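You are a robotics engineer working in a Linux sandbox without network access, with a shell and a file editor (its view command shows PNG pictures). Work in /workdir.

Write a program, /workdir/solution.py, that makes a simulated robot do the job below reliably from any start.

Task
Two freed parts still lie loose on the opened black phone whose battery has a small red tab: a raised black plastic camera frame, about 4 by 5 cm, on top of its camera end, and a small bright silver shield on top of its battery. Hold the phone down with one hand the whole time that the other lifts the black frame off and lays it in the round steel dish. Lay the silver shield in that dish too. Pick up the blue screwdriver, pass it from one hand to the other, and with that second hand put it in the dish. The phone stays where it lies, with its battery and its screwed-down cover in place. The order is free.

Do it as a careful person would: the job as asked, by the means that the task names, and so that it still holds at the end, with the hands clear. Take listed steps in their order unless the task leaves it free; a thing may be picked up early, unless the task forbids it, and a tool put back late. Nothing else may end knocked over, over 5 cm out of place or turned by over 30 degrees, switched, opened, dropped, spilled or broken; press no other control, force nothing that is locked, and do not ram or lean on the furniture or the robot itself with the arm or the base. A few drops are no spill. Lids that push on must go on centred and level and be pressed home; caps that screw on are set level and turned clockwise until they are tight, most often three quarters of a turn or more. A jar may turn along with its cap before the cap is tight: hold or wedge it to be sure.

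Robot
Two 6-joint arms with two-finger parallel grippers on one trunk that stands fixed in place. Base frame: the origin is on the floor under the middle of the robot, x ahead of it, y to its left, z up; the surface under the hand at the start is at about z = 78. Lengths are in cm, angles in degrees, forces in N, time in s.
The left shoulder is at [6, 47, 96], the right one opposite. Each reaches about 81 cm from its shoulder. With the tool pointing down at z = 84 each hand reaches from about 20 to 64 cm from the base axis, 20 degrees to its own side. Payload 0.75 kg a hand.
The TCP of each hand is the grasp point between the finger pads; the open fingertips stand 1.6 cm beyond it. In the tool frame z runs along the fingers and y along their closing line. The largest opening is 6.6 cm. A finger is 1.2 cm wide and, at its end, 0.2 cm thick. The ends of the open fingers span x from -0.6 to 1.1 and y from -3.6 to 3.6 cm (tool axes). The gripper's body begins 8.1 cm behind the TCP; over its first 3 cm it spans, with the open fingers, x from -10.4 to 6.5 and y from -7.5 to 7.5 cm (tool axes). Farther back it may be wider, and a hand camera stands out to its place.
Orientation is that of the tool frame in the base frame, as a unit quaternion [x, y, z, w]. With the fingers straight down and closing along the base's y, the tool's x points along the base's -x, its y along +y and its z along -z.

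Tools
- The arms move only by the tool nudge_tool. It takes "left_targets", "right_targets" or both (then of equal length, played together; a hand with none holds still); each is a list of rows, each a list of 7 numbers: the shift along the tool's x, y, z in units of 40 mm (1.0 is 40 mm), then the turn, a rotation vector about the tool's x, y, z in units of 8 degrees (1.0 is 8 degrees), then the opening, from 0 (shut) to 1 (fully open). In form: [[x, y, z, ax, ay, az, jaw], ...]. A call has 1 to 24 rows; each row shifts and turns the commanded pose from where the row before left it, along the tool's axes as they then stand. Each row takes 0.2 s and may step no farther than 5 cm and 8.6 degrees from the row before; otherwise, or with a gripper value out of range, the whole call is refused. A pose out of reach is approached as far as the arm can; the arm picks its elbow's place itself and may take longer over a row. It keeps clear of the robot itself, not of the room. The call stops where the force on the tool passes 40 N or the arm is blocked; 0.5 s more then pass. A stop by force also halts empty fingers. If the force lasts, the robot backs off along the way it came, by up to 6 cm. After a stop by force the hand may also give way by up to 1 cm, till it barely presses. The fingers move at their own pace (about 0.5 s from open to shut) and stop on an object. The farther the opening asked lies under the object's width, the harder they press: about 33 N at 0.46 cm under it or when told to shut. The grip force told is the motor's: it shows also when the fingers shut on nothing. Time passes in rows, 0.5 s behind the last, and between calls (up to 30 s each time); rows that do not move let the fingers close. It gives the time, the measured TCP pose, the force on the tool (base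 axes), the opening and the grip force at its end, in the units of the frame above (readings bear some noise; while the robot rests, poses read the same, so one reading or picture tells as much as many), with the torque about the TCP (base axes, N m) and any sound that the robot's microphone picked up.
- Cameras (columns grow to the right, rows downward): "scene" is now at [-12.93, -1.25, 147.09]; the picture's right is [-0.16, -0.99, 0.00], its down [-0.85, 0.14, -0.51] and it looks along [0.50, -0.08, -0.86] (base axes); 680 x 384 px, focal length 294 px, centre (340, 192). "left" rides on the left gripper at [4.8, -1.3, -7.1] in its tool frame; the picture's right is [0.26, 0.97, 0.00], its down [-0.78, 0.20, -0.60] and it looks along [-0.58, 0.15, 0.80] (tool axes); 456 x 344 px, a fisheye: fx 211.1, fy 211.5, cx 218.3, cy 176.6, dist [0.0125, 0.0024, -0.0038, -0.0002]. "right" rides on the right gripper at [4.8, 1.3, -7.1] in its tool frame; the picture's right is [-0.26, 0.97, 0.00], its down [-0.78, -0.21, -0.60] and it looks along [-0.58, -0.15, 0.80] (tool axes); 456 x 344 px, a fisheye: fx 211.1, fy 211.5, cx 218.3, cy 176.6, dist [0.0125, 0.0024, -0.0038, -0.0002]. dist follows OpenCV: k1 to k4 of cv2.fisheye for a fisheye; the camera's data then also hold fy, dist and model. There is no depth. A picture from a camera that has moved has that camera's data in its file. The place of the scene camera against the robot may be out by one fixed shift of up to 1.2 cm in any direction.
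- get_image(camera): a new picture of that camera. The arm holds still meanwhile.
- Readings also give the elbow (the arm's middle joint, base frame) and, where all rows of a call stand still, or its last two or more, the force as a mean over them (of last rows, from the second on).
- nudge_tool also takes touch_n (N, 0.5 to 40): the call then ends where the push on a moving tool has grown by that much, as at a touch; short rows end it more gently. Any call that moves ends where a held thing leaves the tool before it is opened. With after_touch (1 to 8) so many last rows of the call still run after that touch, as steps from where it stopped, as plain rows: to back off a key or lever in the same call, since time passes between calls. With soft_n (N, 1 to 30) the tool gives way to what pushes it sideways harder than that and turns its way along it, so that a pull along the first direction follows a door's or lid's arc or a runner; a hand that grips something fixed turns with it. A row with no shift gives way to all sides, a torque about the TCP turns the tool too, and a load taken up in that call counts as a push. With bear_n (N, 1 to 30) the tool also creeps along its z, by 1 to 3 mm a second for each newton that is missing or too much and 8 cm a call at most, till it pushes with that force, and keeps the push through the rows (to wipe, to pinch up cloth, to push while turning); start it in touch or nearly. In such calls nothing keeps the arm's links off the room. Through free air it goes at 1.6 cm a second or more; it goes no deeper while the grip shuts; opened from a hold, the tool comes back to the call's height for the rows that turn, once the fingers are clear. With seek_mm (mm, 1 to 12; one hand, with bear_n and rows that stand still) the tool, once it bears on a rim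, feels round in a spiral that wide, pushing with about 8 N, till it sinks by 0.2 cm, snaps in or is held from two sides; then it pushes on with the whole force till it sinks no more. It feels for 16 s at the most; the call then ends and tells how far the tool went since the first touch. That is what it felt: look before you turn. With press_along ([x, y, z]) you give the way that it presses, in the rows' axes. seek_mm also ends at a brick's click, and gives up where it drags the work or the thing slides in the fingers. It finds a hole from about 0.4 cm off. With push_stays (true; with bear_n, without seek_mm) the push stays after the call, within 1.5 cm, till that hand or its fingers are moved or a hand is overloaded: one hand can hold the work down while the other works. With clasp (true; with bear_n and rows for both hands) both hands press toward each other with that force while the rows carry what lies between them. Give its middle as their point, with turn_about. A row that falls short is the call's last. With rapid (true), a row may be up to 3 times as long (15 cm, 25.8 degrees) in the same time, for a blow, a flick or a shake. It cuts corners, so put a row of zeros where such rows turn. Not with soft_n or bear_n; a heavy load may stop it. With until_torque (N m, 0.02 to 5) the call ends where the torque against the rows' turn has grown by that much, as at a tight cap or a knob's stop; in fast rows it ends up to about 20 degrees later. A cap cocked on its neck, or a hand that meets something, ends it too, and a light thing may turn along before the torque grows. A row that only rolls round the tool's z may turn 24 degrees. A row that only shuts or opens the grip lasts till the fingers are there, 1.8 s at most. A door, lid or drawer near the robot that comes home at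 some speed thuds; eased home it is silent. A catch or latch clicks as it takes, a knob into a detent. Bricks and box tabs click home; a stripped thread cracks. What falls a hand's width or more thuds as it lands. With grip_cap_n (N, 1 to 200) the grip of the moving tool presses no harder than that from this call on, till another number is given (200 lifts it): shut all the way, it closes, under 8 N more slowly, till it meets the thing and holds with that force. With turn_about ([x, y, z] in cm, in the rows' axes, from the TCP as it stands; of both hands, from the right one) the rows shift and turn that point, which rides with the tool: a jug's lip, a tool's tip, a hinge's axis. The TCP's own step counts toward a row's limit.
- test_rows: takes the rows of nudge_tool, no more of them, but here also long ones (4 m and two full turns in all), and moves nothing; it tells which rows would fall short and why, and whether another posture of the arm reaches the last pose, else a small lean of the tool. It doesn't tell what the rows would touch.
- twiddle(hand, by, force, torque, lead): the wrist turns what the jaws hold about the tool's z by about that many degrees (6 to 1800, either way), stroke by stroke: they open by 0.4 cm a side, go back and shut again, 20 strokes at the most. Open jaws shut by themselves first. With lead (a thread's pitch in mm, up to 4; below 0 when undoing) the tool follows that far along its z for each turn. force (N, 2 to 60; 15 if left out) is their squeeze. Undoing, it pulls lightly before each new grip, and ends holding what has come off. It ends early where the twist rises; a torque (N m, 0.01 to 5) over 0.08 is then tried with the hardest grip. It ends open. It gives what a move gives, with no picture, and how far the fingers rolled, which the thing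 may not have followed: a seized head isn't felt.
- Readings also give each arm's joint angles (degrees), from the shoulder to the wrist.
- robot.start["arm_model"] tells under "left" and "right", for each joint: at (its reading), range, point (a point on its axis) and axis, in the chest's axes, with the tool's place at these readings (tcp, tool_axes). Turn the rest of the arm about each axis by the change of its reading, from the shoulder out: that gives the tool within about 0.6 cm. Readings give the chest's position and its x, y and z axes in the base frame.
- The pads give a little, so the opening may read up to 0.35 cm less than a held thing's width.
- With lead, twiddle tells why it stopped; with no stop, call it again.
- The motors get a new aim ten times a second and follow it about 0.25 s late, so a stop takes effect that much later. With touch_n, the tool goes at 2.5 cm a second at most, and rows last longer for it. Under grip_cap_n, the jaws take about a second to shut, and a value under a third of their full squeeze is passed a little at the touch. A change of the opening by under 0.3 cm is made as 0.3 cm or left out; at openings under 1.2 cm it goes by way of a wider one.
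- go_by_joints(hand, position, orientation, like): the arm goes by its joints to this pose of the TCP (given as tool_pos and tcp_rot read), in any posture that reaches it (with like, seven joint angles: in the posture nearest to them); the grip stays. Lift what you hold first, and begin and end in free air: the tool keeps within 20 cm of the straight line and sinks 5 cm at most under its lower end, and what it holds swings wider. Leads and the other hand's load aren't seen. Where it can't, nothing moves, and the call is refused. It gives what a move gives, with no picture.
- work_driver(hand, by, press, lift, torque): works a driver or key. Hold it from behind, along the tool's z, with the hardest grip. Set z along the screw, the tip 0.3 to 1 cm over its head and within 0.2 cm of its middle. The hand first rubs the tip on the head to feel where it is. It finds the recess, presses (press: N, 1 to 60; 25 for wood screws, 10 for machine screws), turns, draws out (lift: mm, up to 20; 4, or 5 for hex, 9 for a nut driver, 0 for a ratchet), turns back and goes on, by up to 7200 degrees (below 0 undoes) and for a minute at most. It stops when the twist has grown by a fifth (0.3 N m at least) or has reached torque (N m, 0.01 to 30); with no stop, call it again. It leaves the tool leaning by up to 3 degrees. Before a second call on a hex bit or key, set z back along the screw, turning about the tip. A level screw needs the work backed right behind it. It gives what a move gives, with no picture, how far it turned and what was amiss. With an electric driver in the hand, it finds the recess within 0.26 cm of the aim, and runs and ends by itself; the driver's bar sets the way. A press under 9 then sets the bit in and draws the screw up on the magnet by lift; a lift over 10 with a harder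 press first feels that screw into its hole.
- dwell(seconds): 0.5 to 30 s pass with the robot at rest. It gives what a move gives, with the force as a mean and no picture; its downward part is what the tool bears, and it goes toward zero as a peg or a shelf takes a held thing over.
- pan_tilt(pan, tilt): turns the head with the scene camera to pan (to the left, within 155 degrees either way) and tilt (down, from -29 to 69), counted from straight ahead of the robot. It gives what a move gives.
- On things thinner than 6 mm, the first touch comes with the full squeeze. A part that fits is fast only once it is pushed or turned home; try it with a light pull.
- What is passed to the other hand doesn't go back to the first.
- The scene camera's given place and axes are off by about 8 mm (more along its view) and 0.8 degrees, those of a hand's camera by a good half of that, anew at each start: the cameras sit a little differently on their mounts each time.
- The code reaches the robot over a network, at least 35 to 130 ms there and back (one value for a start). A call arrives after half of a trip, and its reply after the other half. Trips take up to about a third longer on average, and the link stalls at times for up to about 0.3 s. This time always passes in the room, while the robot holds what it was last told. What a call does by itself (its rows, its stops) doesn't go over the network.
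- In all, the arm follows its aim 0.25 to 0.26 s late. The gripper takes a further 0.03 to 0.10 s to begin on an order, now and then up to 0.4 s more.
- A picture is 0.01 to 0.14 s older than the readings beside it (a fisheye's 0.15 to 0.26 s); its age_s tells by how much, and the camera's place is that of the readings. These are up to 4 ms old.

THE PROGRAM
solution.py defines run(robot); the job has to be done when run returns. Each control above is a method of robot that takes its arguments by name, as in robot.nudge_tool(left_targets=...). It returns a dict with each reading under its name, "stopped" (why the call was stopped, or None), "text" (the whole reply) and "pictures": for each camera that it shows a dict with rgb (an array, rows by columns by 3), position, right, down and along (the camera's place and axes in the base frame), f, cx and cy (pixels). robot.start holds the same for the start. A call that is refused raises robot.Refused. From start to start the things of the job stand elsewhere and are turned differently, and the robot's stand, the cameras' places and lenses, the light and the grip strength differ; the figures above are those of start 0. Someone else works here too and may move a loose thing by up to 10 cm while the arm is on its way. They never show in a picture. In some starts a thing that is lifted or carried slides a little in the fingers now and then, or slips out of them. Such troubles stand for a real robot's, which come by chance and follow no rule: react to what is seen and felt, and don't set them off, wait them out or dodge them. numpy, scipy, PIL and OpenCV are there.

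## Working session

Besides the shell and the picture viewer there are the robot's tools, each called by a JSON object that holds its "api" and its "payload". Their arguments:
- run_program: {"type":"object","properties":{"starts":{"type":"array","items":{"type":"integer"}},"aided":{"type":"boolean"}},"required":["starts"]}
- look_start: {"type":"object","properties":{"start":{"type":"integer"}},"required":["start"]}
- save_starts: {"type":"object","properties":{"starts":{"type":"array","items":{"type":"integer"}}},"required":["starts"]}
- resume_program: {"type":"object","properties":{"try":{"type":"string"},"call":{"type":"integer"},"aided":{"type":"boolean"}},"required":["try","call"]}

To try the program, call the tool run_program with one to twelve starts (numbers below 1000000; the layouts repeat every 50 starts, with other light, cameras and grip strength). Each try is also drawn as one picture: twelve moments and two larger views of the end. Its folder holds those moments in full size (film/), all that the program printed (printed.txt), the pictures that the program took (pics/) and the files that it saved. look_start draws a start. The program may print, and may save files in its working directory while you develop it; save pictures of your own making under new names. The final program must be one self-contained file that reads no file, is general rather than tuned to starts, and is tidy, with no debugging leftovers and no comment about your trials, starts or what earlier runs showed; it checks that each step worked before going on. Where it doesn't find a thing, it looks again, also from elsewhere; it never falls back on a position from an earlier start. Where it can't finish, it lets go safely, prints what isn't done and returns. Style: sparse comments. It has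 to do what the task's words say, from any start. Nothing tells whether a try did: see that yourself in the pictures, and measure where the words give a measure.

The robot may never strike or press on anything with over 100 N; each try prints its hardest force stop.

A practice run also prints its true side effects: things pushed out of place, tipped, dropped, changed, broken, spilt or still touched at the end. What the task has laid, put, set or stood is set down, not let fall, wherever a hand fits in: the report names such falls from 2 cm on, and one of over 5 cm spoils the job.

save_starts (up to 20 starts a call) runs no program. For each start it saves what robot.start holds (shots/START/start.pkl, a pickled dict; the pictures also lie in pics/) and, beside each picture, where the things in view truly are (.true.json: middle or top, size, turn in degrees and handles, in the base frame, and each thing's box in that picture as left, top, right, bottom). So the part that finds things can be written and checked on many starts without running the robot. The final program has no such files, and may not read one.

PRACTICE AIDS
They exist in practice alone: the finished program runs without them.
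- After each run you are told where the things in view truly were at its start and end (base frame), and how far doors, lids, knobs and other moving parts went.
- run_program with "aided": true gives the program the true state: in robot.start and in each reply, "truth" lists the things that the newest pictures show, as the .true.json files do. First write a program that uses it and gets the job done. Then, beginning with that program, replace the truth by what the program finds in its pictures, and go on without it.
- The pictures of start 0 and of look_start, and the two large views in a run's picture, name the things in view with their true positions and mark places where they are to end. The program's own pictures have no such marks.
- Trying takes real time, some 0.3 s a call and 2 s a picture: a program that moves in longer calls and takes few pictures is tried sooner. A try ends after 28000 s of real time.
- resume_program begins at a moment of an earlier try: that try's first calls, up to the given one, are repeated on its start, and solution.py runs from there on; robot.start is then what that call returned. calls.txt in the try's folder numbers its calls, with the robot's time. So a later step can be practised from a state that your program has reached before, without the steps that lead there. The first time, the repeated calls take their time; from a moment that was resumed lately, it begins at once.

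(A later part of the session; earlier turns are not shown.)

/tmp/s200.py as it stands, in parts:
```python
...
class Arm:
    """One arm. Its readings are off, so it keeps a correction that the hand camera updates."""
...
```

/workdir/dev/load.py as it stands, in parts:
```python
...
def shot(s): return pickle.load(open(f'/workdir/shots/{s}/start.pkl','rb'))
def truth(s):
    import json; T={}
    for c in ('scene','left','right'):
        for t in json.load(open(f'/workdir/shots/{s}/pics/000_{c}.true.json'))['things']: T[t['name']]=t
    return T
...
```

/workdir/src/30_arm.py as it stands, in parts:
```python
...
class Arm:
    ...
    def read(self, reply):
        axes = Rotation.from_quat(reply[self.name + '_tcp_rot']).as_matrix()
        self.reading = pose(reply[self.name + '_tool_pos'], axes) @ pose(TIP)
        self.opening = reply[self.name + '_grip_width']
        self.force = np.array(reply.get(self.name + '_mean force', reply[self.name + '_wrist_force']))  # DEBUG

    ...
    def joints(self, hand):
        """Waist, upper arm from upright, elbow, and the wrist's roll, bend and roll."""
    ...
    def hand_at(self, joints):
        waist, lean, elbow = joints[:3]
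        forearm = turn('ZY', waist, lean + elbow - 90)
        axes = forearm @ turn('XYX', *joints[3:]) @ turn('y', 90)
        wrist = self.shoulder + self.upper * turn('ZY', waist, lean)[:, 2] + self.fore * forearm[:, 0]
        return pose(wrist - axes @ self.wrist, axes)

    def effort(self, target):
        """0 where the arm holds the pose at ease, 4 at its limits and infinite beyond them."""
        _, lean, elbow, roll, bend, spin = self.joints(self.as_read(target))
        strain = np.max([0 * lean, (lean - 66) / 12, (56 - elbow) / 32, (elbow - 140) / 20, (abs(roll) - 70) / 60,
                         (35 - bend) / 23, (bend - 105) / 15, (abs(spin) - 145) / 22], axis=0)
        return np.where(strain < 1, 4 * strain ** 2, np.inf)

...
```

```bash
cd /workdir && cat src/40_job.py dev/debug.py dev/load.py dev/show.py
```

```text
# ---------------------------------------------------------------- the job

TRAVEL_LEVEL = TABLE + 8.5
BENCH = pose((42, 0, PHONE_TOP))
BASE_PLATE = (18.2, 83.5)


class Part:
    """A flat part that is pinched across its width."""

    def __init__(self, name, seat, shape, thickness, opening, grip):
        self.name, self.seat, self.width = name, pose((*seat, 0)), 2 * shape[3]
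        self.corners = box((-shape[2], shape[2]), (-shape[3], shape[3]), (0, thickness))
        self.opening, self.grip = opening, grip


FRAME = Part('black frame', FRAME_SEAT, FRAME_SHAPE, 0.4, 5.2, 4)
SHIELD = Part('silver shield', SHIELD_SEAT, SHIELD_SHAPE, 0.1, 3.0, 2.5)


def tips_on(spot, axes):
    """The hand whose fingertip edge rests on a spot with its lower corner."""
    return pose(spot + UP * TIP_HALF_WIDTH * abs(axes[2, 0]), axes)


class Job:
    def __init__(self, robot):
        self.robot = robot
        self.left, self.right = self.arms = Arm(robot, 'left'), Arm(robot, 'right')
        self.phone = self.dish = self.holder = None
        self.laid = []

    def other(self, arm):
        return self.right if arm is self.left else self.left

    # ------------------------------------------------------------ getting about

    def travel(self, arm, target):
        here = arm.pose
        level = max(TRAVEL_LEVEL, min(here[2, 3], target[2, 3]))
        over = [raised(end, level - end[2, 3]) for end in (here, target) if end[2, 3] < level - 0.5]
        arm.move(*(over if gap(here, target)[0] > 5 else []), target)

    def park(self, arm):
        self.travel(arm, pose((28, 30 * arm.side, 100), hand_axes()))

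    def clearance(self, hand, opening):
        """Distance of a hand from the dish and the robot's base plate."""
        points = apply(hand, hand_points(opening))
        return min(dish_clearance(points, self.dish), np.maximum(*(points[:, ::2] - BASE_PLATE).T).min())

    # ------------------------------------------------------------ looking

    def look(self, arm):
        view = arm.look()
        other = self.other(arm)
        for part in hand_parts(other.opening):
            hide(view, apply(other.pose, part), 5)
        return view

    def overview(self, pan=0, tilt=50):
        self.robot.pan_tilt(pan=pan, tilt=tilt)
        view = View(self.robot.get_image(camera='scene')['pictures']['scene'])
        keep('scene', view)  # DEBUG
        return view

    def survey(self):
        view = self.overview()
        phone, quality = search_phone(view, BENCH, 24, range(-180, 180, 6))
        self.phone, quality = search_phone(view, phone, 1, range(-5, 6))
        self.dish, dish_quality = search_dish(view, BENCH[:3, 3], 30)
        say('survey', self.phone[:3, 3], heading(self.phone[:3, 0]), quality, self.dish, dish_quality)  # DEBUG

    def fix_on_phone(self, arm):
        view = self.look(arm)
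        for reach, yaws in ((4, range(-12, 13, 4)), (12, range(-40, 41, 5))):
            camera, quality = align_phone(view, search_phone(view, self.phone, reach, yaws)[0])
            say('phone quality', round(quality, 2))  # DEBUG
            if quality > 0.85:
                break
        else:
            raise Trouble('the phone is not in view')
        hand = camera @ inv(arm.mount)
        old = arm.pose  # DEBUG
        if self.holder is None:
            self.phone = shifted(self.phone, (arm.place - apply(self.phone, hand[:3, 3])) * [1, 1, 0])
        arm.correct(self.phone @ hand)
        say('fix', arm.name, 'shift', arm.place - old[:3, 3], twist(old, arm.pose), 'at', hand[:3, 3], 'tilt', np.degrees(arm.pose[2, :2]), 'phone', self.phone[:2, 3])  # DEBUG
        view.camera = self.phone @ camera
        return view

    def fix_on_dish(self, arm):
        view = self.look(arm)
        dish, match = search_dish(view, self.dish, 14)
        camera, quality = align_dish(view, dish)
        say('dish quality', round(match, 2), round(quality, 2))  # DEBUG
        if quality < 0.3:
            raise Trouble('the dish is not in view')
        hand = camera @ inv(arm.mount)
        offset = (arm.place - hand[:3, 3]) * [1, 1, 0]
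        old = arm.pose  # DEBUG
        self.dish = dish + offset
        arm.correct(shifted(hand, offset))
        say('fix', arm.name, 'shift', arm.place - old[:3, 3], twist(old, arm.pose), 'dish', self.dish)  # DEBUG
        view.camera = arm.pose @ arm.mount
        return view

    # ------------------------------------------------------------ the loose parts

    def hold_phone(self, holder, picker_poses):
        """Press shut fingers on the phone's far end from the frame, leaning out of the picker's way."""
        taken = KDTree(np.concatenate([apply(hand, hand_points(FRAME.opening)) for hand in picker_poses]))
        spot = apply(self.phone, (-6.3, 1.9 * holder.side, 0))
        options = []
        for angles in itertools.product(range(-75, 76, 15), range(0, 41, 5), range(-40, 41, 10)):
            hand = tips_on(spot, self.phone[:3, :3] @ hand_axes(*angles))
            if holder.strain(hand) < 0.8 and hand[2, 2] < -0.7:
                apart = taken.query(apply(hand, hand_points(0)[::4]), distance_upper_bound=5)[0].min()
                room = min(apart, 2 * self.clearance(hand, 0), 5)
                if room > 1.8:
                    options.append((hand[2, 2] - room, hand))
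        if not options:
            raise Trouble('no room to hold the phone')
        room, hand = holder.ranked(options)[0]
        say('room', room, self.clearance(hand, 0))  # DEBUG
        hold = inv(self.phone) @ hand
        say('hold', holder.name, hold[:3, 2], hold[:3, 0], holder.joints(hand))  # DEBUG
        self.travel(holder, raised(self.phone @ hold, 6))
        self.fix_on_phone(holder)
        holder.move(raised(self.phone @ hold, 2))
        self.fix_on_phone(holder)
        holder.set_jaw(0, grip_cap_n=15)
        holder.settle(raised(self.phone @ hold, 1.5))
        holder.move(raised(self.phone @ hold, -0.8), step=0.3, free=False)
        self.holder = holder

    def pinch(self, arm, part, pitch):
        grasp = part.seat @ tips_on(np.zeros(3), hand_axes(0, pitch))
        self.travel(arm, raised(self.phone @ grasp, 6))
        self.fix_on_phone(arm)
        arm.jaw = part.opening
        arm.move(raised(self.phone @ grasp, 2.5))
        self.fix_on_phone(arm)
        arm.settle(raised(self.phone @ grasp, 1.3))
        self.fix_on_phone(arm)
        arm.settle(raised(self.phone @ grasp, 1.1))
        arm.move(raised(self.phone @ grasp, -0.25), step=0.25, free=False)
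        self.look(arm)  # DEBUG
        arm.set_jaw(0, rest=6, grip_cap_n=part.grip)
        arm.load = apply(inv(grasp) @ part.seat, part.corners)
        arm.move(raised(self.phone @ grasp, 2), step=0.5, free=False)
        self.look(arm)  # DEBUG

    def laying_poses(self, arm, load, opening):
        """(cost, pose) for setting the load down on the dish's floor, best first."""
        body = np.concatenate([load, finger_points([(0.75, 0, 1.6), (-0.2, 0, 1.6)], 0, 1)])
        outward = heading(self.dish - arm.shoulder)
        options = []
        for yaw, pitch in itertools.product(outward + np.arange(-30, 31, 10), range(0, 51, 5)):
            axes = hand_axes(yaw, pitch)
            points = body @ axes.T
            middle = points[:-2].mean(0)
            fall = middle[2] - points[:, 2].min()
            for spot in plane_grid(3, 3, 0.75).reshape(-1, 3):
                spread = norm((points - middle + spot)[:, :2], axis=1).max()
                if spread < FLOOR_RADIUS + 0.2:
                    crowd = sum(max(0, 4 - norm(spot - other)) for other in self.laid)
                    place = (*(self.dish + spot - middle)[:2], FLOOR_LEVEL - points[:, 2].min())
                    options.append((fall + 0.2 * crowd + 0.1 * spread, pose(place, axes)))
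        return ((cost, hand) for cost, hand in arm.ranked(options) if self.clearance(hand, opening) > 0.6)

    def lay_in_dish(self, arm, opening):
        cost, hand = next(self.laying_poses(arm, arm.load, opening))
        self.travel(arm, shifted(raised(hand, 8), -3 * unit((hand[:3, 3] - arm.shoulder) * [1, 1, 0])))
        self.fix_on_dish(arm)
        cost, hand = next(self.laying_poses(arm, arm.load, opening))
        say('lay', cost, hand[:3, 3] - self.dish, hand[:3, 2], arm.joints(hand), self.clearance(hand, opening))  # DEBUG
        hand = shifted(hand, -self.dish * [1, 1, 0])
        for height in (6.5, 2.5):
            arm.move(shifted(raised(hand, height), self.dish * [1, 1, 0]), step=1.2)
            self.fix_on_dish(arm)
        hand = shifted(hand, self.dish * [1, 1, 0])
        arm.move(raised(hand, 1.5), step=0.6)
        arm.move(raised(hand, -0.1), step=0.3, free=False)
        self.look(arm)  # DEBUG
        self.laid.append((apply(hand, arm.load).mean(0) - self.dish) * [1, 1, 0])
        arm.set_jaw(opening)
        arm.load = None
        self.look(arm)  # DEBUG
        arm.move(raised(hand, 1.5), raised(hand, 7), step=0.8, free=False)
        self.fix_on_dish(arm)


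import pickle
np.set_printoptions(precision=2, suppress=True, linewidth=250)
LOGF = []
KEPT = []
def say(*a):
    LOGF.append(' '.join(str(x) for x in a))
def keep(tag, view, arm=None):
    KEPT.append(dict(tag=tag, picture=view.picture, camera=view.camera, line=len(LOGF), **({} if arm is None else dict(reading=arm.reading, pose=arm.pose, mount=arm.mount, opening=arm.opening))))
    say('pic', len(KEPT) - 1, tag)
class Spy:
    def __init__(s, robot): s.r = robot; s.n = 0; s.truth = {}; s.up(robot.start)
    def up(s, r):
        for t in r.get('truth') or []: s.truth[t['name']] = t
    def __getattr__(s, k):
        f = getattr(s.r, k)
        if k in ('start', 'Refused'): return f
        def g(**a):
            r = f(**a); s.n += 1; s.up(r); s.last = r
            ex = [l for l in r['text'].split('\n') if not l.startswith(('left_', 'right_', 'time', 'chest', 'head pan', 'taken', 'left joints', 'right joints', 'truth'))]
            if ex: say('   [call %d]' % s.n, k, ' / '.join(ex)[:300])
            return r
        return g
_run = run
def run(robot):
    global SPY
    SPY = Spy(robot)
    global say
    def say(*a): LOGF.append('%3d ' % SPY.n + ' '.join(str(x) for x in a))
    try:
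        _run(SPY)
    finally:
        open('log.txt', 'w').write('\n'.join(LOGF) + '\n')
        pickle.dump(KEPT, open('kept.pkl', 'wb'))
import glob,pickle,sys
def code(upto='99'):
    return ''.join(open(f).read() for f in sorted(glob.glob('/workdir/src/*.py')) if f.split('/')[-1][:2]<=upto)
exec(code(),globals())
np.set_printoptions(precision=2, suppress=True, linewidth=200)
sys.path.append('/workdir'); from mont import mont
def rd(r,h): return pose(r[h+'_tool_pos'],Rotation.from_quat(r[h+'_tcp_rot']).as_matrix())@pose(TIP)
def shot(s): return pickle.load(open(f'/workdir/shots/{s}/start.pkl','rb'))
def truth(s):
    import json; T={}
    for c in ('scene','left','right'):
        for t in json.load(open(f'/workdir/shots/{s}/pics/000_{c}.true.json'))['things']: T[t['name']]=t
    return T
def u8(a): return (np.clip(a,0,1)*255).astype(np.uint8)[...,::-1].copy() if a.ndim==3 else cv2.cvtColor((np.clip(a,0,1)*255).astype(np.uint8),cv2.COLOR_GRAY2BGR)
import sys,pickle,cv2,numpy as np
sys.path.append('/workdir'); from mont import mont
run=sys.argv[1];K=pickle.load(open(f'/workdir/runs/{run}/kept.pkl','rb'));cols=int(sys.argv[2]);sc=float(sys.argv[3])
ims=[]
for i in (map(int,sys.argv[4:]) if sys.argv[4:] else range(len(K))):
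    im=K[i]['picture']['rgb'][...,::-1].copy();cv2.putText(im,f"{i} {K[i]['tag']}",(3,14),0,.5,(0,255,0),1);ims.append(im)
mont(ims,'/workdir/v/a.png',cols,sc)
```

```bash
cd /workdir && cat dev/g2.py dev/e9.py dev/e10.py dev/zoom.py mont.py; ls runs shots; ls runs/021; cat shots/0/pics/000_scene.true.json | head -c 3000
```

```text
exec(open('/workdir/dev/load.py').read())
import glob,time
def mk(phone,dish):
    def backdrop(view,points):
        eye=view.camera[:3,3]
        at=lambda z: eye+(points-eye)*(z-eye[2])/(points[...,2:]-eye[2])
        q=apply(np.linalg.inv(phone),at(PHONE_TOP));cell=np.linalg.norm(points[0,1]-points[0,0])
        exp=np.repeat(draw_phone(q,cell)[...,None],3,-1)
        r=lambda z:np.linalg.norm((at(z)-dish)[...,:2],axis=-1)
        return exp,(r(RIM_LEVEL)>RIM_RADIUS+.4)|((r(FLOOR_LEVEL)<FLOOR_RADIUS+.3)&(r(RIM_LEVEL)<RIM_RADIUS-.3))
    return backdrop
def fix(k):
    v=View(k['picture'],k['camera'])
    for part in hand_parts(k['opening'])[:4]: hide(v,apply(k['pose'],part))
    return v
if __name__=='__main__':
  F,S,D=Frame(),Shield(),Driver()
  for f in sorted(glob.glob('runs/01[17]_*/kept.pkl'))+sorted(glob.glob('runs/020_*/kept.pkl')):
    ks=pickle.load(open(f,'rb'))
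    if len(ks)<5: continue
    v=View(ks[0]['picture']);ph0,q=search_phone(v,BENCH,24,range(-12,13,6));dish,_=search_dish(v,BENCH[:3,3],30)
    for i in (1,3,4,5,15,16):
        if i>=len(ks): continue
        v=fix(ks[i]);ph,_=search_phone(v,ph0,5,range(-12,13,4));cam,q=align_phone(v,ph)
        if q<.85: print('phone?',q);continue
        v.camera=ph@cam;out=[]
        for T in (F,S):
            t=time.process_time();p,s=T.match(v,ph,8,range(0,360,10),.15,mk(ph,dish));p,s=T.match(v,p,.5,range(-8,9,2),.06,mk(ph,dish));t=time.process_time()-t
            r=np.linalg.inv(ph)@p;out.append('%5.2f %5.2f %5.0f s %5.2f t %.1f'%(r[0,3],r[1,3],heading(r[:3,0]),s,t))
        print(f[5:16],'%2d'%i,'%.2f'%q,' | '.join(out))
def run(robot):
    job = Job(robot)
    L, R = job.arms
    for a in job.arms: job.park(a)
    job.survey()
    picker, holder = (L, R) if job.phone[1, 3] > 2 else (R, L)
    pitch = min((0, 5, 10, 15, 20), key=lambda p: p / 40 + picker.strain(raised(job.phone @ FRAME.seat @ tips_on(np.zeros(3), hand_axes(0, p)), 8)))
    grasp = job.phone @ FRAME.seat @ tips_on(np.zeros(3), hand_axes(0, pitch))
    job.hold_phone(holder, [raised(grasp, h) for h in (0, 3, 6)])
    holder.move(raised(holder.pose, 1), step=.3, free=False)
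    holder.move(raised(holder.pose, -.6), step=.3, free=False)
    a = holder.place
    holder.play([], 8, bear_n=4, push_stays=True, press_along=list(-holder.reading[2, :3]))
    print('bear', a, holder.place, holder.force, [l for l in robot.last['text'].split('\n') if not l.startswith(('left_', 'right_', 'time', 'chest', 'head', 'truth'))])
    FRAME.grip = 30
    job.pinch(picker, FRAME, pitch)
    grasp = job.phone @ FRAME.seat @ tips_on(np.zeros(3), hand_axes(0, pitch))
    out = []
    for i in range(8):
        ok = picker.move(raised(grasp, 9), step=1.5) and picker.move(raised(grasp, 1.5), step=1.5)
        holder.note(robot.last)
        out.append((ok, picker.opening, holder.place[2].round(2), holder.force[2]))
        if not ok: break
        if i % 2:
            picker.move(raised(grasp, -.25), step=.3, free=False)
            picker.set_jaw(5.0); picker.set_jaw(0, rest=5)
            picker.move(raised(grasp, 2), step=.5, free=False)
    holder.note(robot.dwell(seconds=2))
    print(len(out), [tuple(map(float, o)) for o in out[:1] + out[-2:]], picker.place[2], holder.place, holder.force)
def run(robot):
    job = Job(robot)
    L, R = job.arms
    for a in job.arms: job.park(a)
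    D = []
    def rec(a, tag):
        r = robot.last; n = a.name
        D.append(dict(tag=tag, arm=n, t=r['time'], q=a.joints(a.reading), c=a.joints(a.command), reading=a.reading, F=a.force, T=r.get(n + '_mean torque', r[n + '_wrist_torque']), lag=a.lag.copy(), qq=r[n + '_joint angles'],
                      J=np.array([np.r_[(a.hand_at(a.joints(a.reading) + e * .01) @ pose(-TIP) - a.hand_at(a.joints(a.reading)) @ pose(-TIP))[:3, 3] / 100 / np.radians(.01), a.reading[:3, :3] @ twist(a.hand_at(a.joints(a.reading)), a.hand_at(a.joints(a.reading) + e * .01)) / .01] for e in np.eye(6)])))
    for a, y, pitch in ((L, 10, 0), (R, -8, 20)):
        P = pose((41, y, 86), hand_axes(0, pitch))
        for d in ((0, 0, 6), (0, 0, 2), (0, 0, 1), (0, 0, 3), (0, 0, 4), (0, 0, 8), (0, 0, 4), (0, 0, 2), (0, 2, 2), (0, -2, 2), (2, 0, 2), (-2, 0, 2), (0, 0, 4)):
            a.move(shifted(P, d), step=1); rec(a, str(d))
        for i in range(3):
            a.note(robot.dwell(seconds=5)); rec(a, 'wait')
        job.park(a)
    pickle.dump(D, open('D.pkl', 'wb'))
    print(robot.last['text'])
import sys,pickle,cv2,numpy as np
sys.path.append('/workdir'); from mont import mont
run=sys.argv[1];K=pickle.load(open(f'/workdir/runs/{run}/kept.pkl','rb'));cols=int(sys.argv[2]);sc=float(sys.argv[3]);x0,y0,x1,y1=map(int,sys.argv[4].split(','))
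ims=[]
for i in map(int,sys.argv[5:]):
    im=K[i]['picture']['rgb'][y0:y1,x0:x1,::-1].astype(np.float32)/255
    im=(im**0.6*255).astype(np.uint8);im=cv2.resize(im,None,fx=sc,fy=sc,interpolation=cv2.INTER_CUBIC);cv2.putText(im,f"{i}",(3,14),0,.5,(0,255,0),1);ims.append(im)
mont(ims,'/workdir/v/a.png',cols,1)
import sys,cv2,numpy as np
def mont(files,out,cols=3,scale=1.0):
    ims=[cv2.imread(f) if isinstance(f,str) else f for f in files]
    ims=[cv2.resize(i,None,fx=scale,fy=scale,interpolation=cv2.INTER_CUBIC) for i in ims]
    h=max(i.shape[0] for i in ims);w=max(i.shape[1] for i in ims)
    rows=(len(ims)+cols-1)//cols
    M=np.zeros((rows*h,cols*w,3),np.uint8)
    for k,i in enumerate(ims):
        M[k//cols*h:k//cols*h+i.shape[0],k%cols*w:k%cols*w+i.shape[1]]=i
    cv2.imwrite(out,M)
if __name__=='__main__':
    mont(sys.argv[4:],sys.argv[1],int(sys.argv[2]),float(sys.argv[3]))
runs:
003_start0
004_start0
005_start2
005_start4
005_start9
006_start0
007_start3
008_start0
009_start0
010_start0
011_start0
011_start3
011_start4
011_start5
011_start7
011_start9
012_start9
013_start5
014_start3
015_start9
016_start9
017_start0
017_start3
017_start5
017_start8
017_start9
018_start0
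018_start5
018_start7
018_start9
019_start9
020_start1
020_start10
020_start11
020_start12
020_start2
020_start6
020_start7
020_start8
021_start0
021_start10

shots:
0
1
10
11
12
13
14
15
16
17
18
19
2
20
21
22
23
24
25
26
27
28
29
3
30
31
32
33
34
35
36
37
38
39
4
5
6
7
8
9
{"time_s": 0.0, "things": [{"name": "opened phone", "centre": [36.0, 10.0, 78.4], "size": [7.2, 14.6, 0.7], "yaw": -90.0, "tilt": 0, "foot_top_z": [78.0, 78.7], "box": [260, 152, 288, 198]}, {"name": "camera frame", "centre": [40.9, 9.5, 78.9], "size": [4.0, 5.7, 0.4], "yaw": -90.0, "tilt": 0, "foot_top_z": [78.7, 79.1], "box": [267, 150, 282, 168]}, {"name": "steel parts dish", "centre": [53.9, 0.9, 80.1], "size": [15.0, 14.6, 4.3], "yaw": -1.0, "tilt": 0, "foot_top_z": [78.0, 82.3], "box": [273, 98, 320, 140]}, {"name": "shield can", "centre": [34.5, 10.0, 78.8], "size": [1.8, 3.6, 0.1], "yaw": -90.0, "tilt": 0, "foot_top_z": [78.7, 78.8], "box": [270, 172, 277, 183]}, {"name": "blue screwdriver", "centre": [36.1, -3.0, 78.5], "size": [1.1, 11.2, 1.1], "yaw": 166.0, "tilt": 1, "foot_top_z": [77.8, 79.1], "box": [305, 165, 338, 170]}, {"name": "phone battery", "centre": [35.1, 10.0, 78.5], "size": [6.1, 7.4, 0.4], "yaw": -90.0, "tilt": 0, "foot_top_z": [78.3, 78.7], "box": [262, 164, 286, 189]}, {"name": "board cover", "centre": [41.1, 10.0, 78.6], "size": [6.8, 4.0, 0.2], "yaw": -90.0, "tilt": 0, "foot_top_z": [78.5, 78.7], "box": [261, 152, 284, 166]}]}ls: cannot access 'runs/021': No such file or directory
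```

View /workdir/start0/pics/000_scene.png

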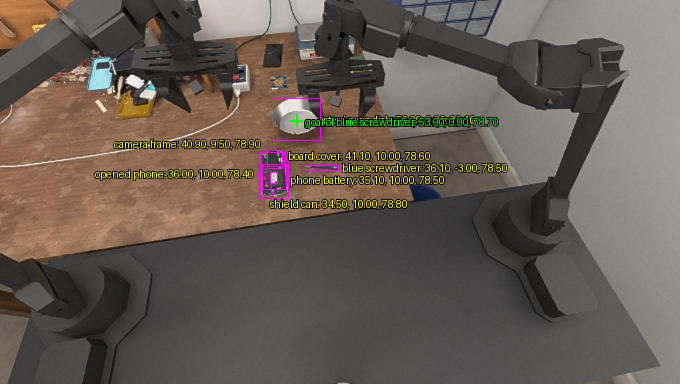

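```bash
cd /workdir && cat > dev/h1.py <<'E'
exec(open('/workdir/dev/load.py').read())
for s in range(40):
    T=truth(s)
    g=lambda n:T.get(n)
    p,d,k=g('opened phone'),g('steel parts dish'),g('blue screwdriver')
    print(s,p and (p['centre'][:2],p['yaw']),d and d['centre'][:2],k and (k['centre'][:2],k['yaw']),[n for n in T if n not in('opened phone','steel parts dish','blue screwdriver','camera frame','shield can','phone battery','board cover')])
class R: start=shot(0)
def say(*a): print(*a)
for n in ('left','right'):
    a=Arm(R,n)
    print(a.joints(a.reading), R.start[n+'_joint angles'], a.shoulder,a.upper,a.fore,a.wrist)
    rng=np.random.default_rng(0)
    Q=np.c_[rng.uniform(-60,60,5),rng.uniform(0,60,5),rng.uniform(50,120,5),rng.uniform(-100,100,5),rng.uniform(20,110,5),rng.uniform(-150,150,5)]
    P=np.array([a.hand_at(q) for q in Q])
    print(np.abs(a.joints(P).T-Q).max(), np.abs(a.joints(P[0])-Q[0]).max(), a.effort(P), a.effort(P[0]))
E
python3 dev/h1.py
```

```text
0 ([36.0, 10.0], -90.0) [53.9, 0.9] ([36.1, -3.0], 166.0) []
1 ([41.0, 5.0], -90.0) [62.0, 6.2] ([52.6, -10.6], -8.0) ['usb plug']
2 ([36.0, 0.0], -90.0) [57.2, -5.3] ([30.7, -21.1], 146.0) ['small plastic cup']
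3 ([36.0, 10.0], -90.0) [60.4, 5.6] ([29.8, -6.5], -84.0) []
4 ([36.0, 5.0], -90.0) [56.4, -1.9] ([33.7, -11.7], -11.0) []
5 ([36.0, 5.0], -90.0) [57.2, 5.4] ([44.7, -8.2], 11.0) ['small plastic cup']
6 ([41.0, 10.0], -90.0) [60.0, 4.7] ([43.1, -8.5], -52.0) []
7 ([36.0, 10.0], -90.0) [54.5, -0.5] ([36.3, -1.3], -39.0) ['small plastic cup']
8 ([36.0, 10.0], -90.0) [57.4, 8.7] ([43.5, -12.4], -55.0) ['small plastic cup']
9 ([36.0, 5.0], -90.0) [55.9, 2.1] ([34.7, -10.1], -94.0) ['small plastic cup']
10 ([36.0, 0.0], -90.0) [58.8, -6.3] ([27.9, -21.7], 58.0) ['small plastic cup', 'usb plug']
11 ([36.0, 0.0], -90.0) [57.5, -7.2] ([37.3, -10.3], -85.0) ['small plastic cup']
12 ([36.0, 0.0], -90.0) [58.6, -5.8] ([43.3, -16.5], 168.0) ['usb plug', 'charger switch']
13 ([36.0, 5.0], -90.0) [55.7, 0.4] ([35.5, -5.3], -71.0) ['usb plug']
14 ([36.0, 5.0], -90.0) [56.1, -5.9] ([39.3, -7.5], 79.0) ['usb plug', 'charger switch', 'small plastic cup', 'bench charger']
15 ([36.0, 5.0], -90.0) [56.6, -3.8] ([25.8, -13.4], -112.0) ['usb plug']
16 ([36.0, 5.0], -90.0) [59.6, 1.5] ([26.1, -13.5], -79.0) ['usb plug']
17 ([36.0, 5.0], -90.0) [57.4, 4.3] ([26.6, -3.9], 106.0) []
18 ([36.0, 5.0], -90.0) [57.8, 4.8] ([27.5, -15.0], 52.0) ['small plastic cup']
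19 ([36.0, 0.0], -90.0) [54.7, -7.2] ([34.2, -21.6], -171.0) []
20 ([36.0, 15.0], -90.0) [59.1, 9.7] ([31.6, 0.5], -90.0) ['usb plug']
21 ([36.0, 5.0], -90.0) [55.3, -6.8] ([36.7, -2.9], 68.0) ['usb plug', 'charger switch']
22 ([36.0, 10.0], -90.0) [58.1, 0.9] ([25.8, -10.6], 110.0) ['usb plug', 'small plastic cup', 'charger switch']
23 ([36.0, 10.0], -90.0) [55.3, 6.3] ([40.4, 0.0], -119.0) ['usb plug']
24 ([36.0, 5.0], -90.0) [57.3, 2.7] ([27.4, -5.7], 60.0) []
25 ([36.0, 5.0], -90.0) [56.3, 0.6] ([40.4, -14.0], 165.0) ['usb plug']
26 ([36.0, 5.0], -90.0) [54.4, -0.2] ([26.3, -19.7], 30.0) []
27 ([36.0, 5.0], -90.0) [55.9, -3.4] ([33.1, -17.5], 136.0) []
28 ([36.0, 0.0], -90.0) [58.0, -0.4] ([28.5, -18.3], -10.0) []
29 ([36.0, 15.0], -90.0) [60.9, 9.2] ([24.1, 2.8], 7.0) ['small plastic cup', 'usb plug', 'charger switch', 'tape scrap']
30 ([41.0, 10.0], -90.0) [65.1, 8.1] ([41.4, -8.0], -47.0) []
31 ([36.0, 0.0], -90.0) [57.6, -5.9] ([43.4, -19.3], 2.0) ['usb plug', 'charger switch']
32 ([36.0, 5.0], -90.0) [59.1, 3.0] ([39.7, -2.8], 116.0) ['small plastic cup', 'usb plug']
33 ([41.0, 5.0], -90.0) [60.5, 3.3] ([40.1, -3.8], 66.0) []
34 ([36.0, 0.0], -90.0) [58.9, -4.7] ([26.9, -11.9], -177.0) ['usb plug']
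35 ([41.0, 0.0], -90.0) [60.1, -3.2] ([39.8, -14.4], 5.0) []
36 ([36.0, 5.0], -90.0) [60.6, 2.5] ([41.3, -8.0], 52.0) []
37 ([41.0, 10.0], -90.0) [64.7, 9.3] ([30.7, -9.9], 168.0) []
38 ([36.0, 5.0], -90.0) [57.8, 1.4] ([26.8, -2.7], -100.0) ['small plastic cup']
39 ([36.0, 5.0], -90.0) [56.2, -3.8] ([26.3, -3.2], -114.0) ['small plastic cup']
mount left 0.94
[-50.18  18.89  61.31   0.11 100.46 -50.05] [50.1, 7.7, 0.0, 72.5, 0.0, 100.6, 50.0] [ 6.   46.99 96.  ] 30.585272599733354 29.99498791465001 [ -0.27  -0.   -21.57]
7.105427357601002e-14 5.684341886080802e-14 [1.17 0.14 0.   0.05 0.  ] 1.172273107560875
mount right 0.94
[60.85 30.69 53.64 -0.04 96.44 60.73] [60.9, 19.4, 0.0, 65.0, 0.0, 96.4, 60.7] [  6.   -47.01  96.  ] 30.57869029242423 30.008540451011612 [ -0.27  -0.   -21.58]
6.750155989720952e-14 6.750155989720952e-14 [1.17 0.14 0.   0.05 0.  ] 1.1722731075608648
```

```bash
cd /workdir && rm -f v/a.png && python3 dev/show.py 017_start8 4 0.7 && grep -v "^.*move" runs/017_start8/log.txt | cut -c1-200 | head -70
```

```text
  4 pic 0 scene
  4 survey [39.  11.5 78.7] 1.0 0.8570536375045776 [61.25 10.   82.3 ] 0.8599627017974854
  4 room -5.8137976813493735 2.6226276840118032
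  4 hold right [ 0.53  0.24 -0.81] [-0.73  0.62 -0.3 ] [ 73.04  61.55  56.5  -38.92  43.51 131.91]
  7 pic 1 right
  7 phone quality 0.95
  7 fix right shift [0.   0.   0.12] [-0.27 -0.17 -3.3 ] at [-2.9  -0.6   6.04] tilt [-19.09  27.69] phone [35.77 10.09]
 10 pic 2 right
 10 phone quality 0.95
 10 fix right shift [0.   0.   0.03] [-0.21 -0.18 -0.03] at [-6.2  -2.19  1.36] tilt [-17.72  28.12] phone [35.68 10.1 ]
 11 jaw right 0 0.1 0.0
 16 pic 3 left
 16 phone quality 0.94
 16 fix left shift [-0.17 -0.49 -0.26] [-2.89 -4.54  1.03] at [ 4.7  -0.94  5.93] tilt [-4.51  3.04] phone [35.68 10.1 ]
 19 pic 4 left
 19 phone quality 0.95
 19 fix left shift [-0.11  0.17 -0.17] [-0.46  0.04  0.02] at [ 4.65 -0.63  2.46] tilt [0.17 0.55] phone [35.68 10.1 ]
 22 pic 5 left
 22 phone quality 0.95
 22 fix left shift [-0.07  0.    0.  ] [-0.17  0.14  0.1 ] at [ 4.91 -0.58  1.26] tilt [0.08 0.15] phone [35.68 10.1 ]
 26 pic 6 left
 27 jaw left 0 3.98 2.4
 30 pic 7 left
 33 pic 8 left
 33 dish quality 0.97 0.46
 33 fix left shift [0.   0.   0.09] [ 1.1   0.56 -0.75] dish [57.32  9.69 82.3 ]
 33 lay 1.8439001239229484 [-0.68  0.7  -2.9 ] [ 0.34 -0.25 -0.91] [-35.83  59.42  55.22  -0.12  40.36   0.25] 1.119797739435992
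 36 pic 9 left
 36 dish quality 0.91 0.49
 36 fix left shift [0.   0.   0.02] [-0.37  0.01  0.17] dish [57.01  9.43 82.3 ]
 39 pic 10 left
 39 dish quality 0.81 0.51
 39 fix left shift [0.   0.   0.16] [-0.07 -0.2   0.03] dish [57.15  9.49 82.3 ]
 43 pic 11 left
 44 jaw left 4.6 4.58 0.1
 46 pic 12 left
 49 pic 13 left
 49 dish quality 0.87 0.58
 49 fix left shift [ 0.    0.   -0.16] [-0.26  0.15  0.11] dish [56.99  9.38 82.3 ]
 51 pic 14 right
 51 [29.85  8.37 78.99] [-0.01 -0.78  8.49]
 54 jaw left 6.6 6.58 0.1
 57 pic 15 left
 57 phone quality 0.95
 57 fix left shift [ 0.    0.   -0.02] [-0.1  -1.81 -1.51] at [-1.28 -0.03  5.9 ] tilt [-2.17  0.17] phone [35.67 10.11]
 60 pic 16 left
 60 phone quality 0.95
 60 fix left shift [ 0.    0.   -0.03] [-0.09  0.01  0.18] at [-1.41  0.27  2.25] tilt [-0.07  0.46] phone [35.64 10.17]
 64 pic 17 left
 64 phone quality 0.95
 64 fix left shift [ 0.    0.   -0.02] [-0.23  0.2   0.09] at [-1.5   0.16  1.24] tilt [0.13 0.45] phone [35.78 10.04]
 68 pic 18 left
 69 jaw left 0 1.77 2.5
 72 pic 19 left
 75 pic 20 left
 75 dish quality 0.9 0.64
 75 fix left shift [ 0.    0.   -0.14] [ 0.7   0.73 -0.4 ] dish [57.04  9.41 82.3 ]
 75 lay 1.5725738551313182 [-0.73 -3.02 -3.19] [ 0.35 -0.36 -0.87] [-37.45  61.77  52.98  -7.61  35.79  13.91] 0.6131554844796216
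 78 pic 21 left
 78 dish quality 0.85 0.43
 78 fix left shift [0.   0.   0.09] [ 0.01  0.06 -0.01] dish [57.08  9.3  82.3 ]
 81 pic 22 left
 81 dish quality 0.67 0.33
 81 fix left shift [0.   0.   0.14] [-0.08 -0.19  0.05] dish [57.23  9.41 82.3 ]
 85 pic 23 left
 86 jaw left 2.6 2.58 0.0
 88 pic 24 left
 91 pic 25 left
 91 dish quality 0.84 0.48
 91 fix left shift [ 0.    0.   -0.12] [-0.09 -0.05  0.05] dish [57.16  9.29 82.3 ]
```

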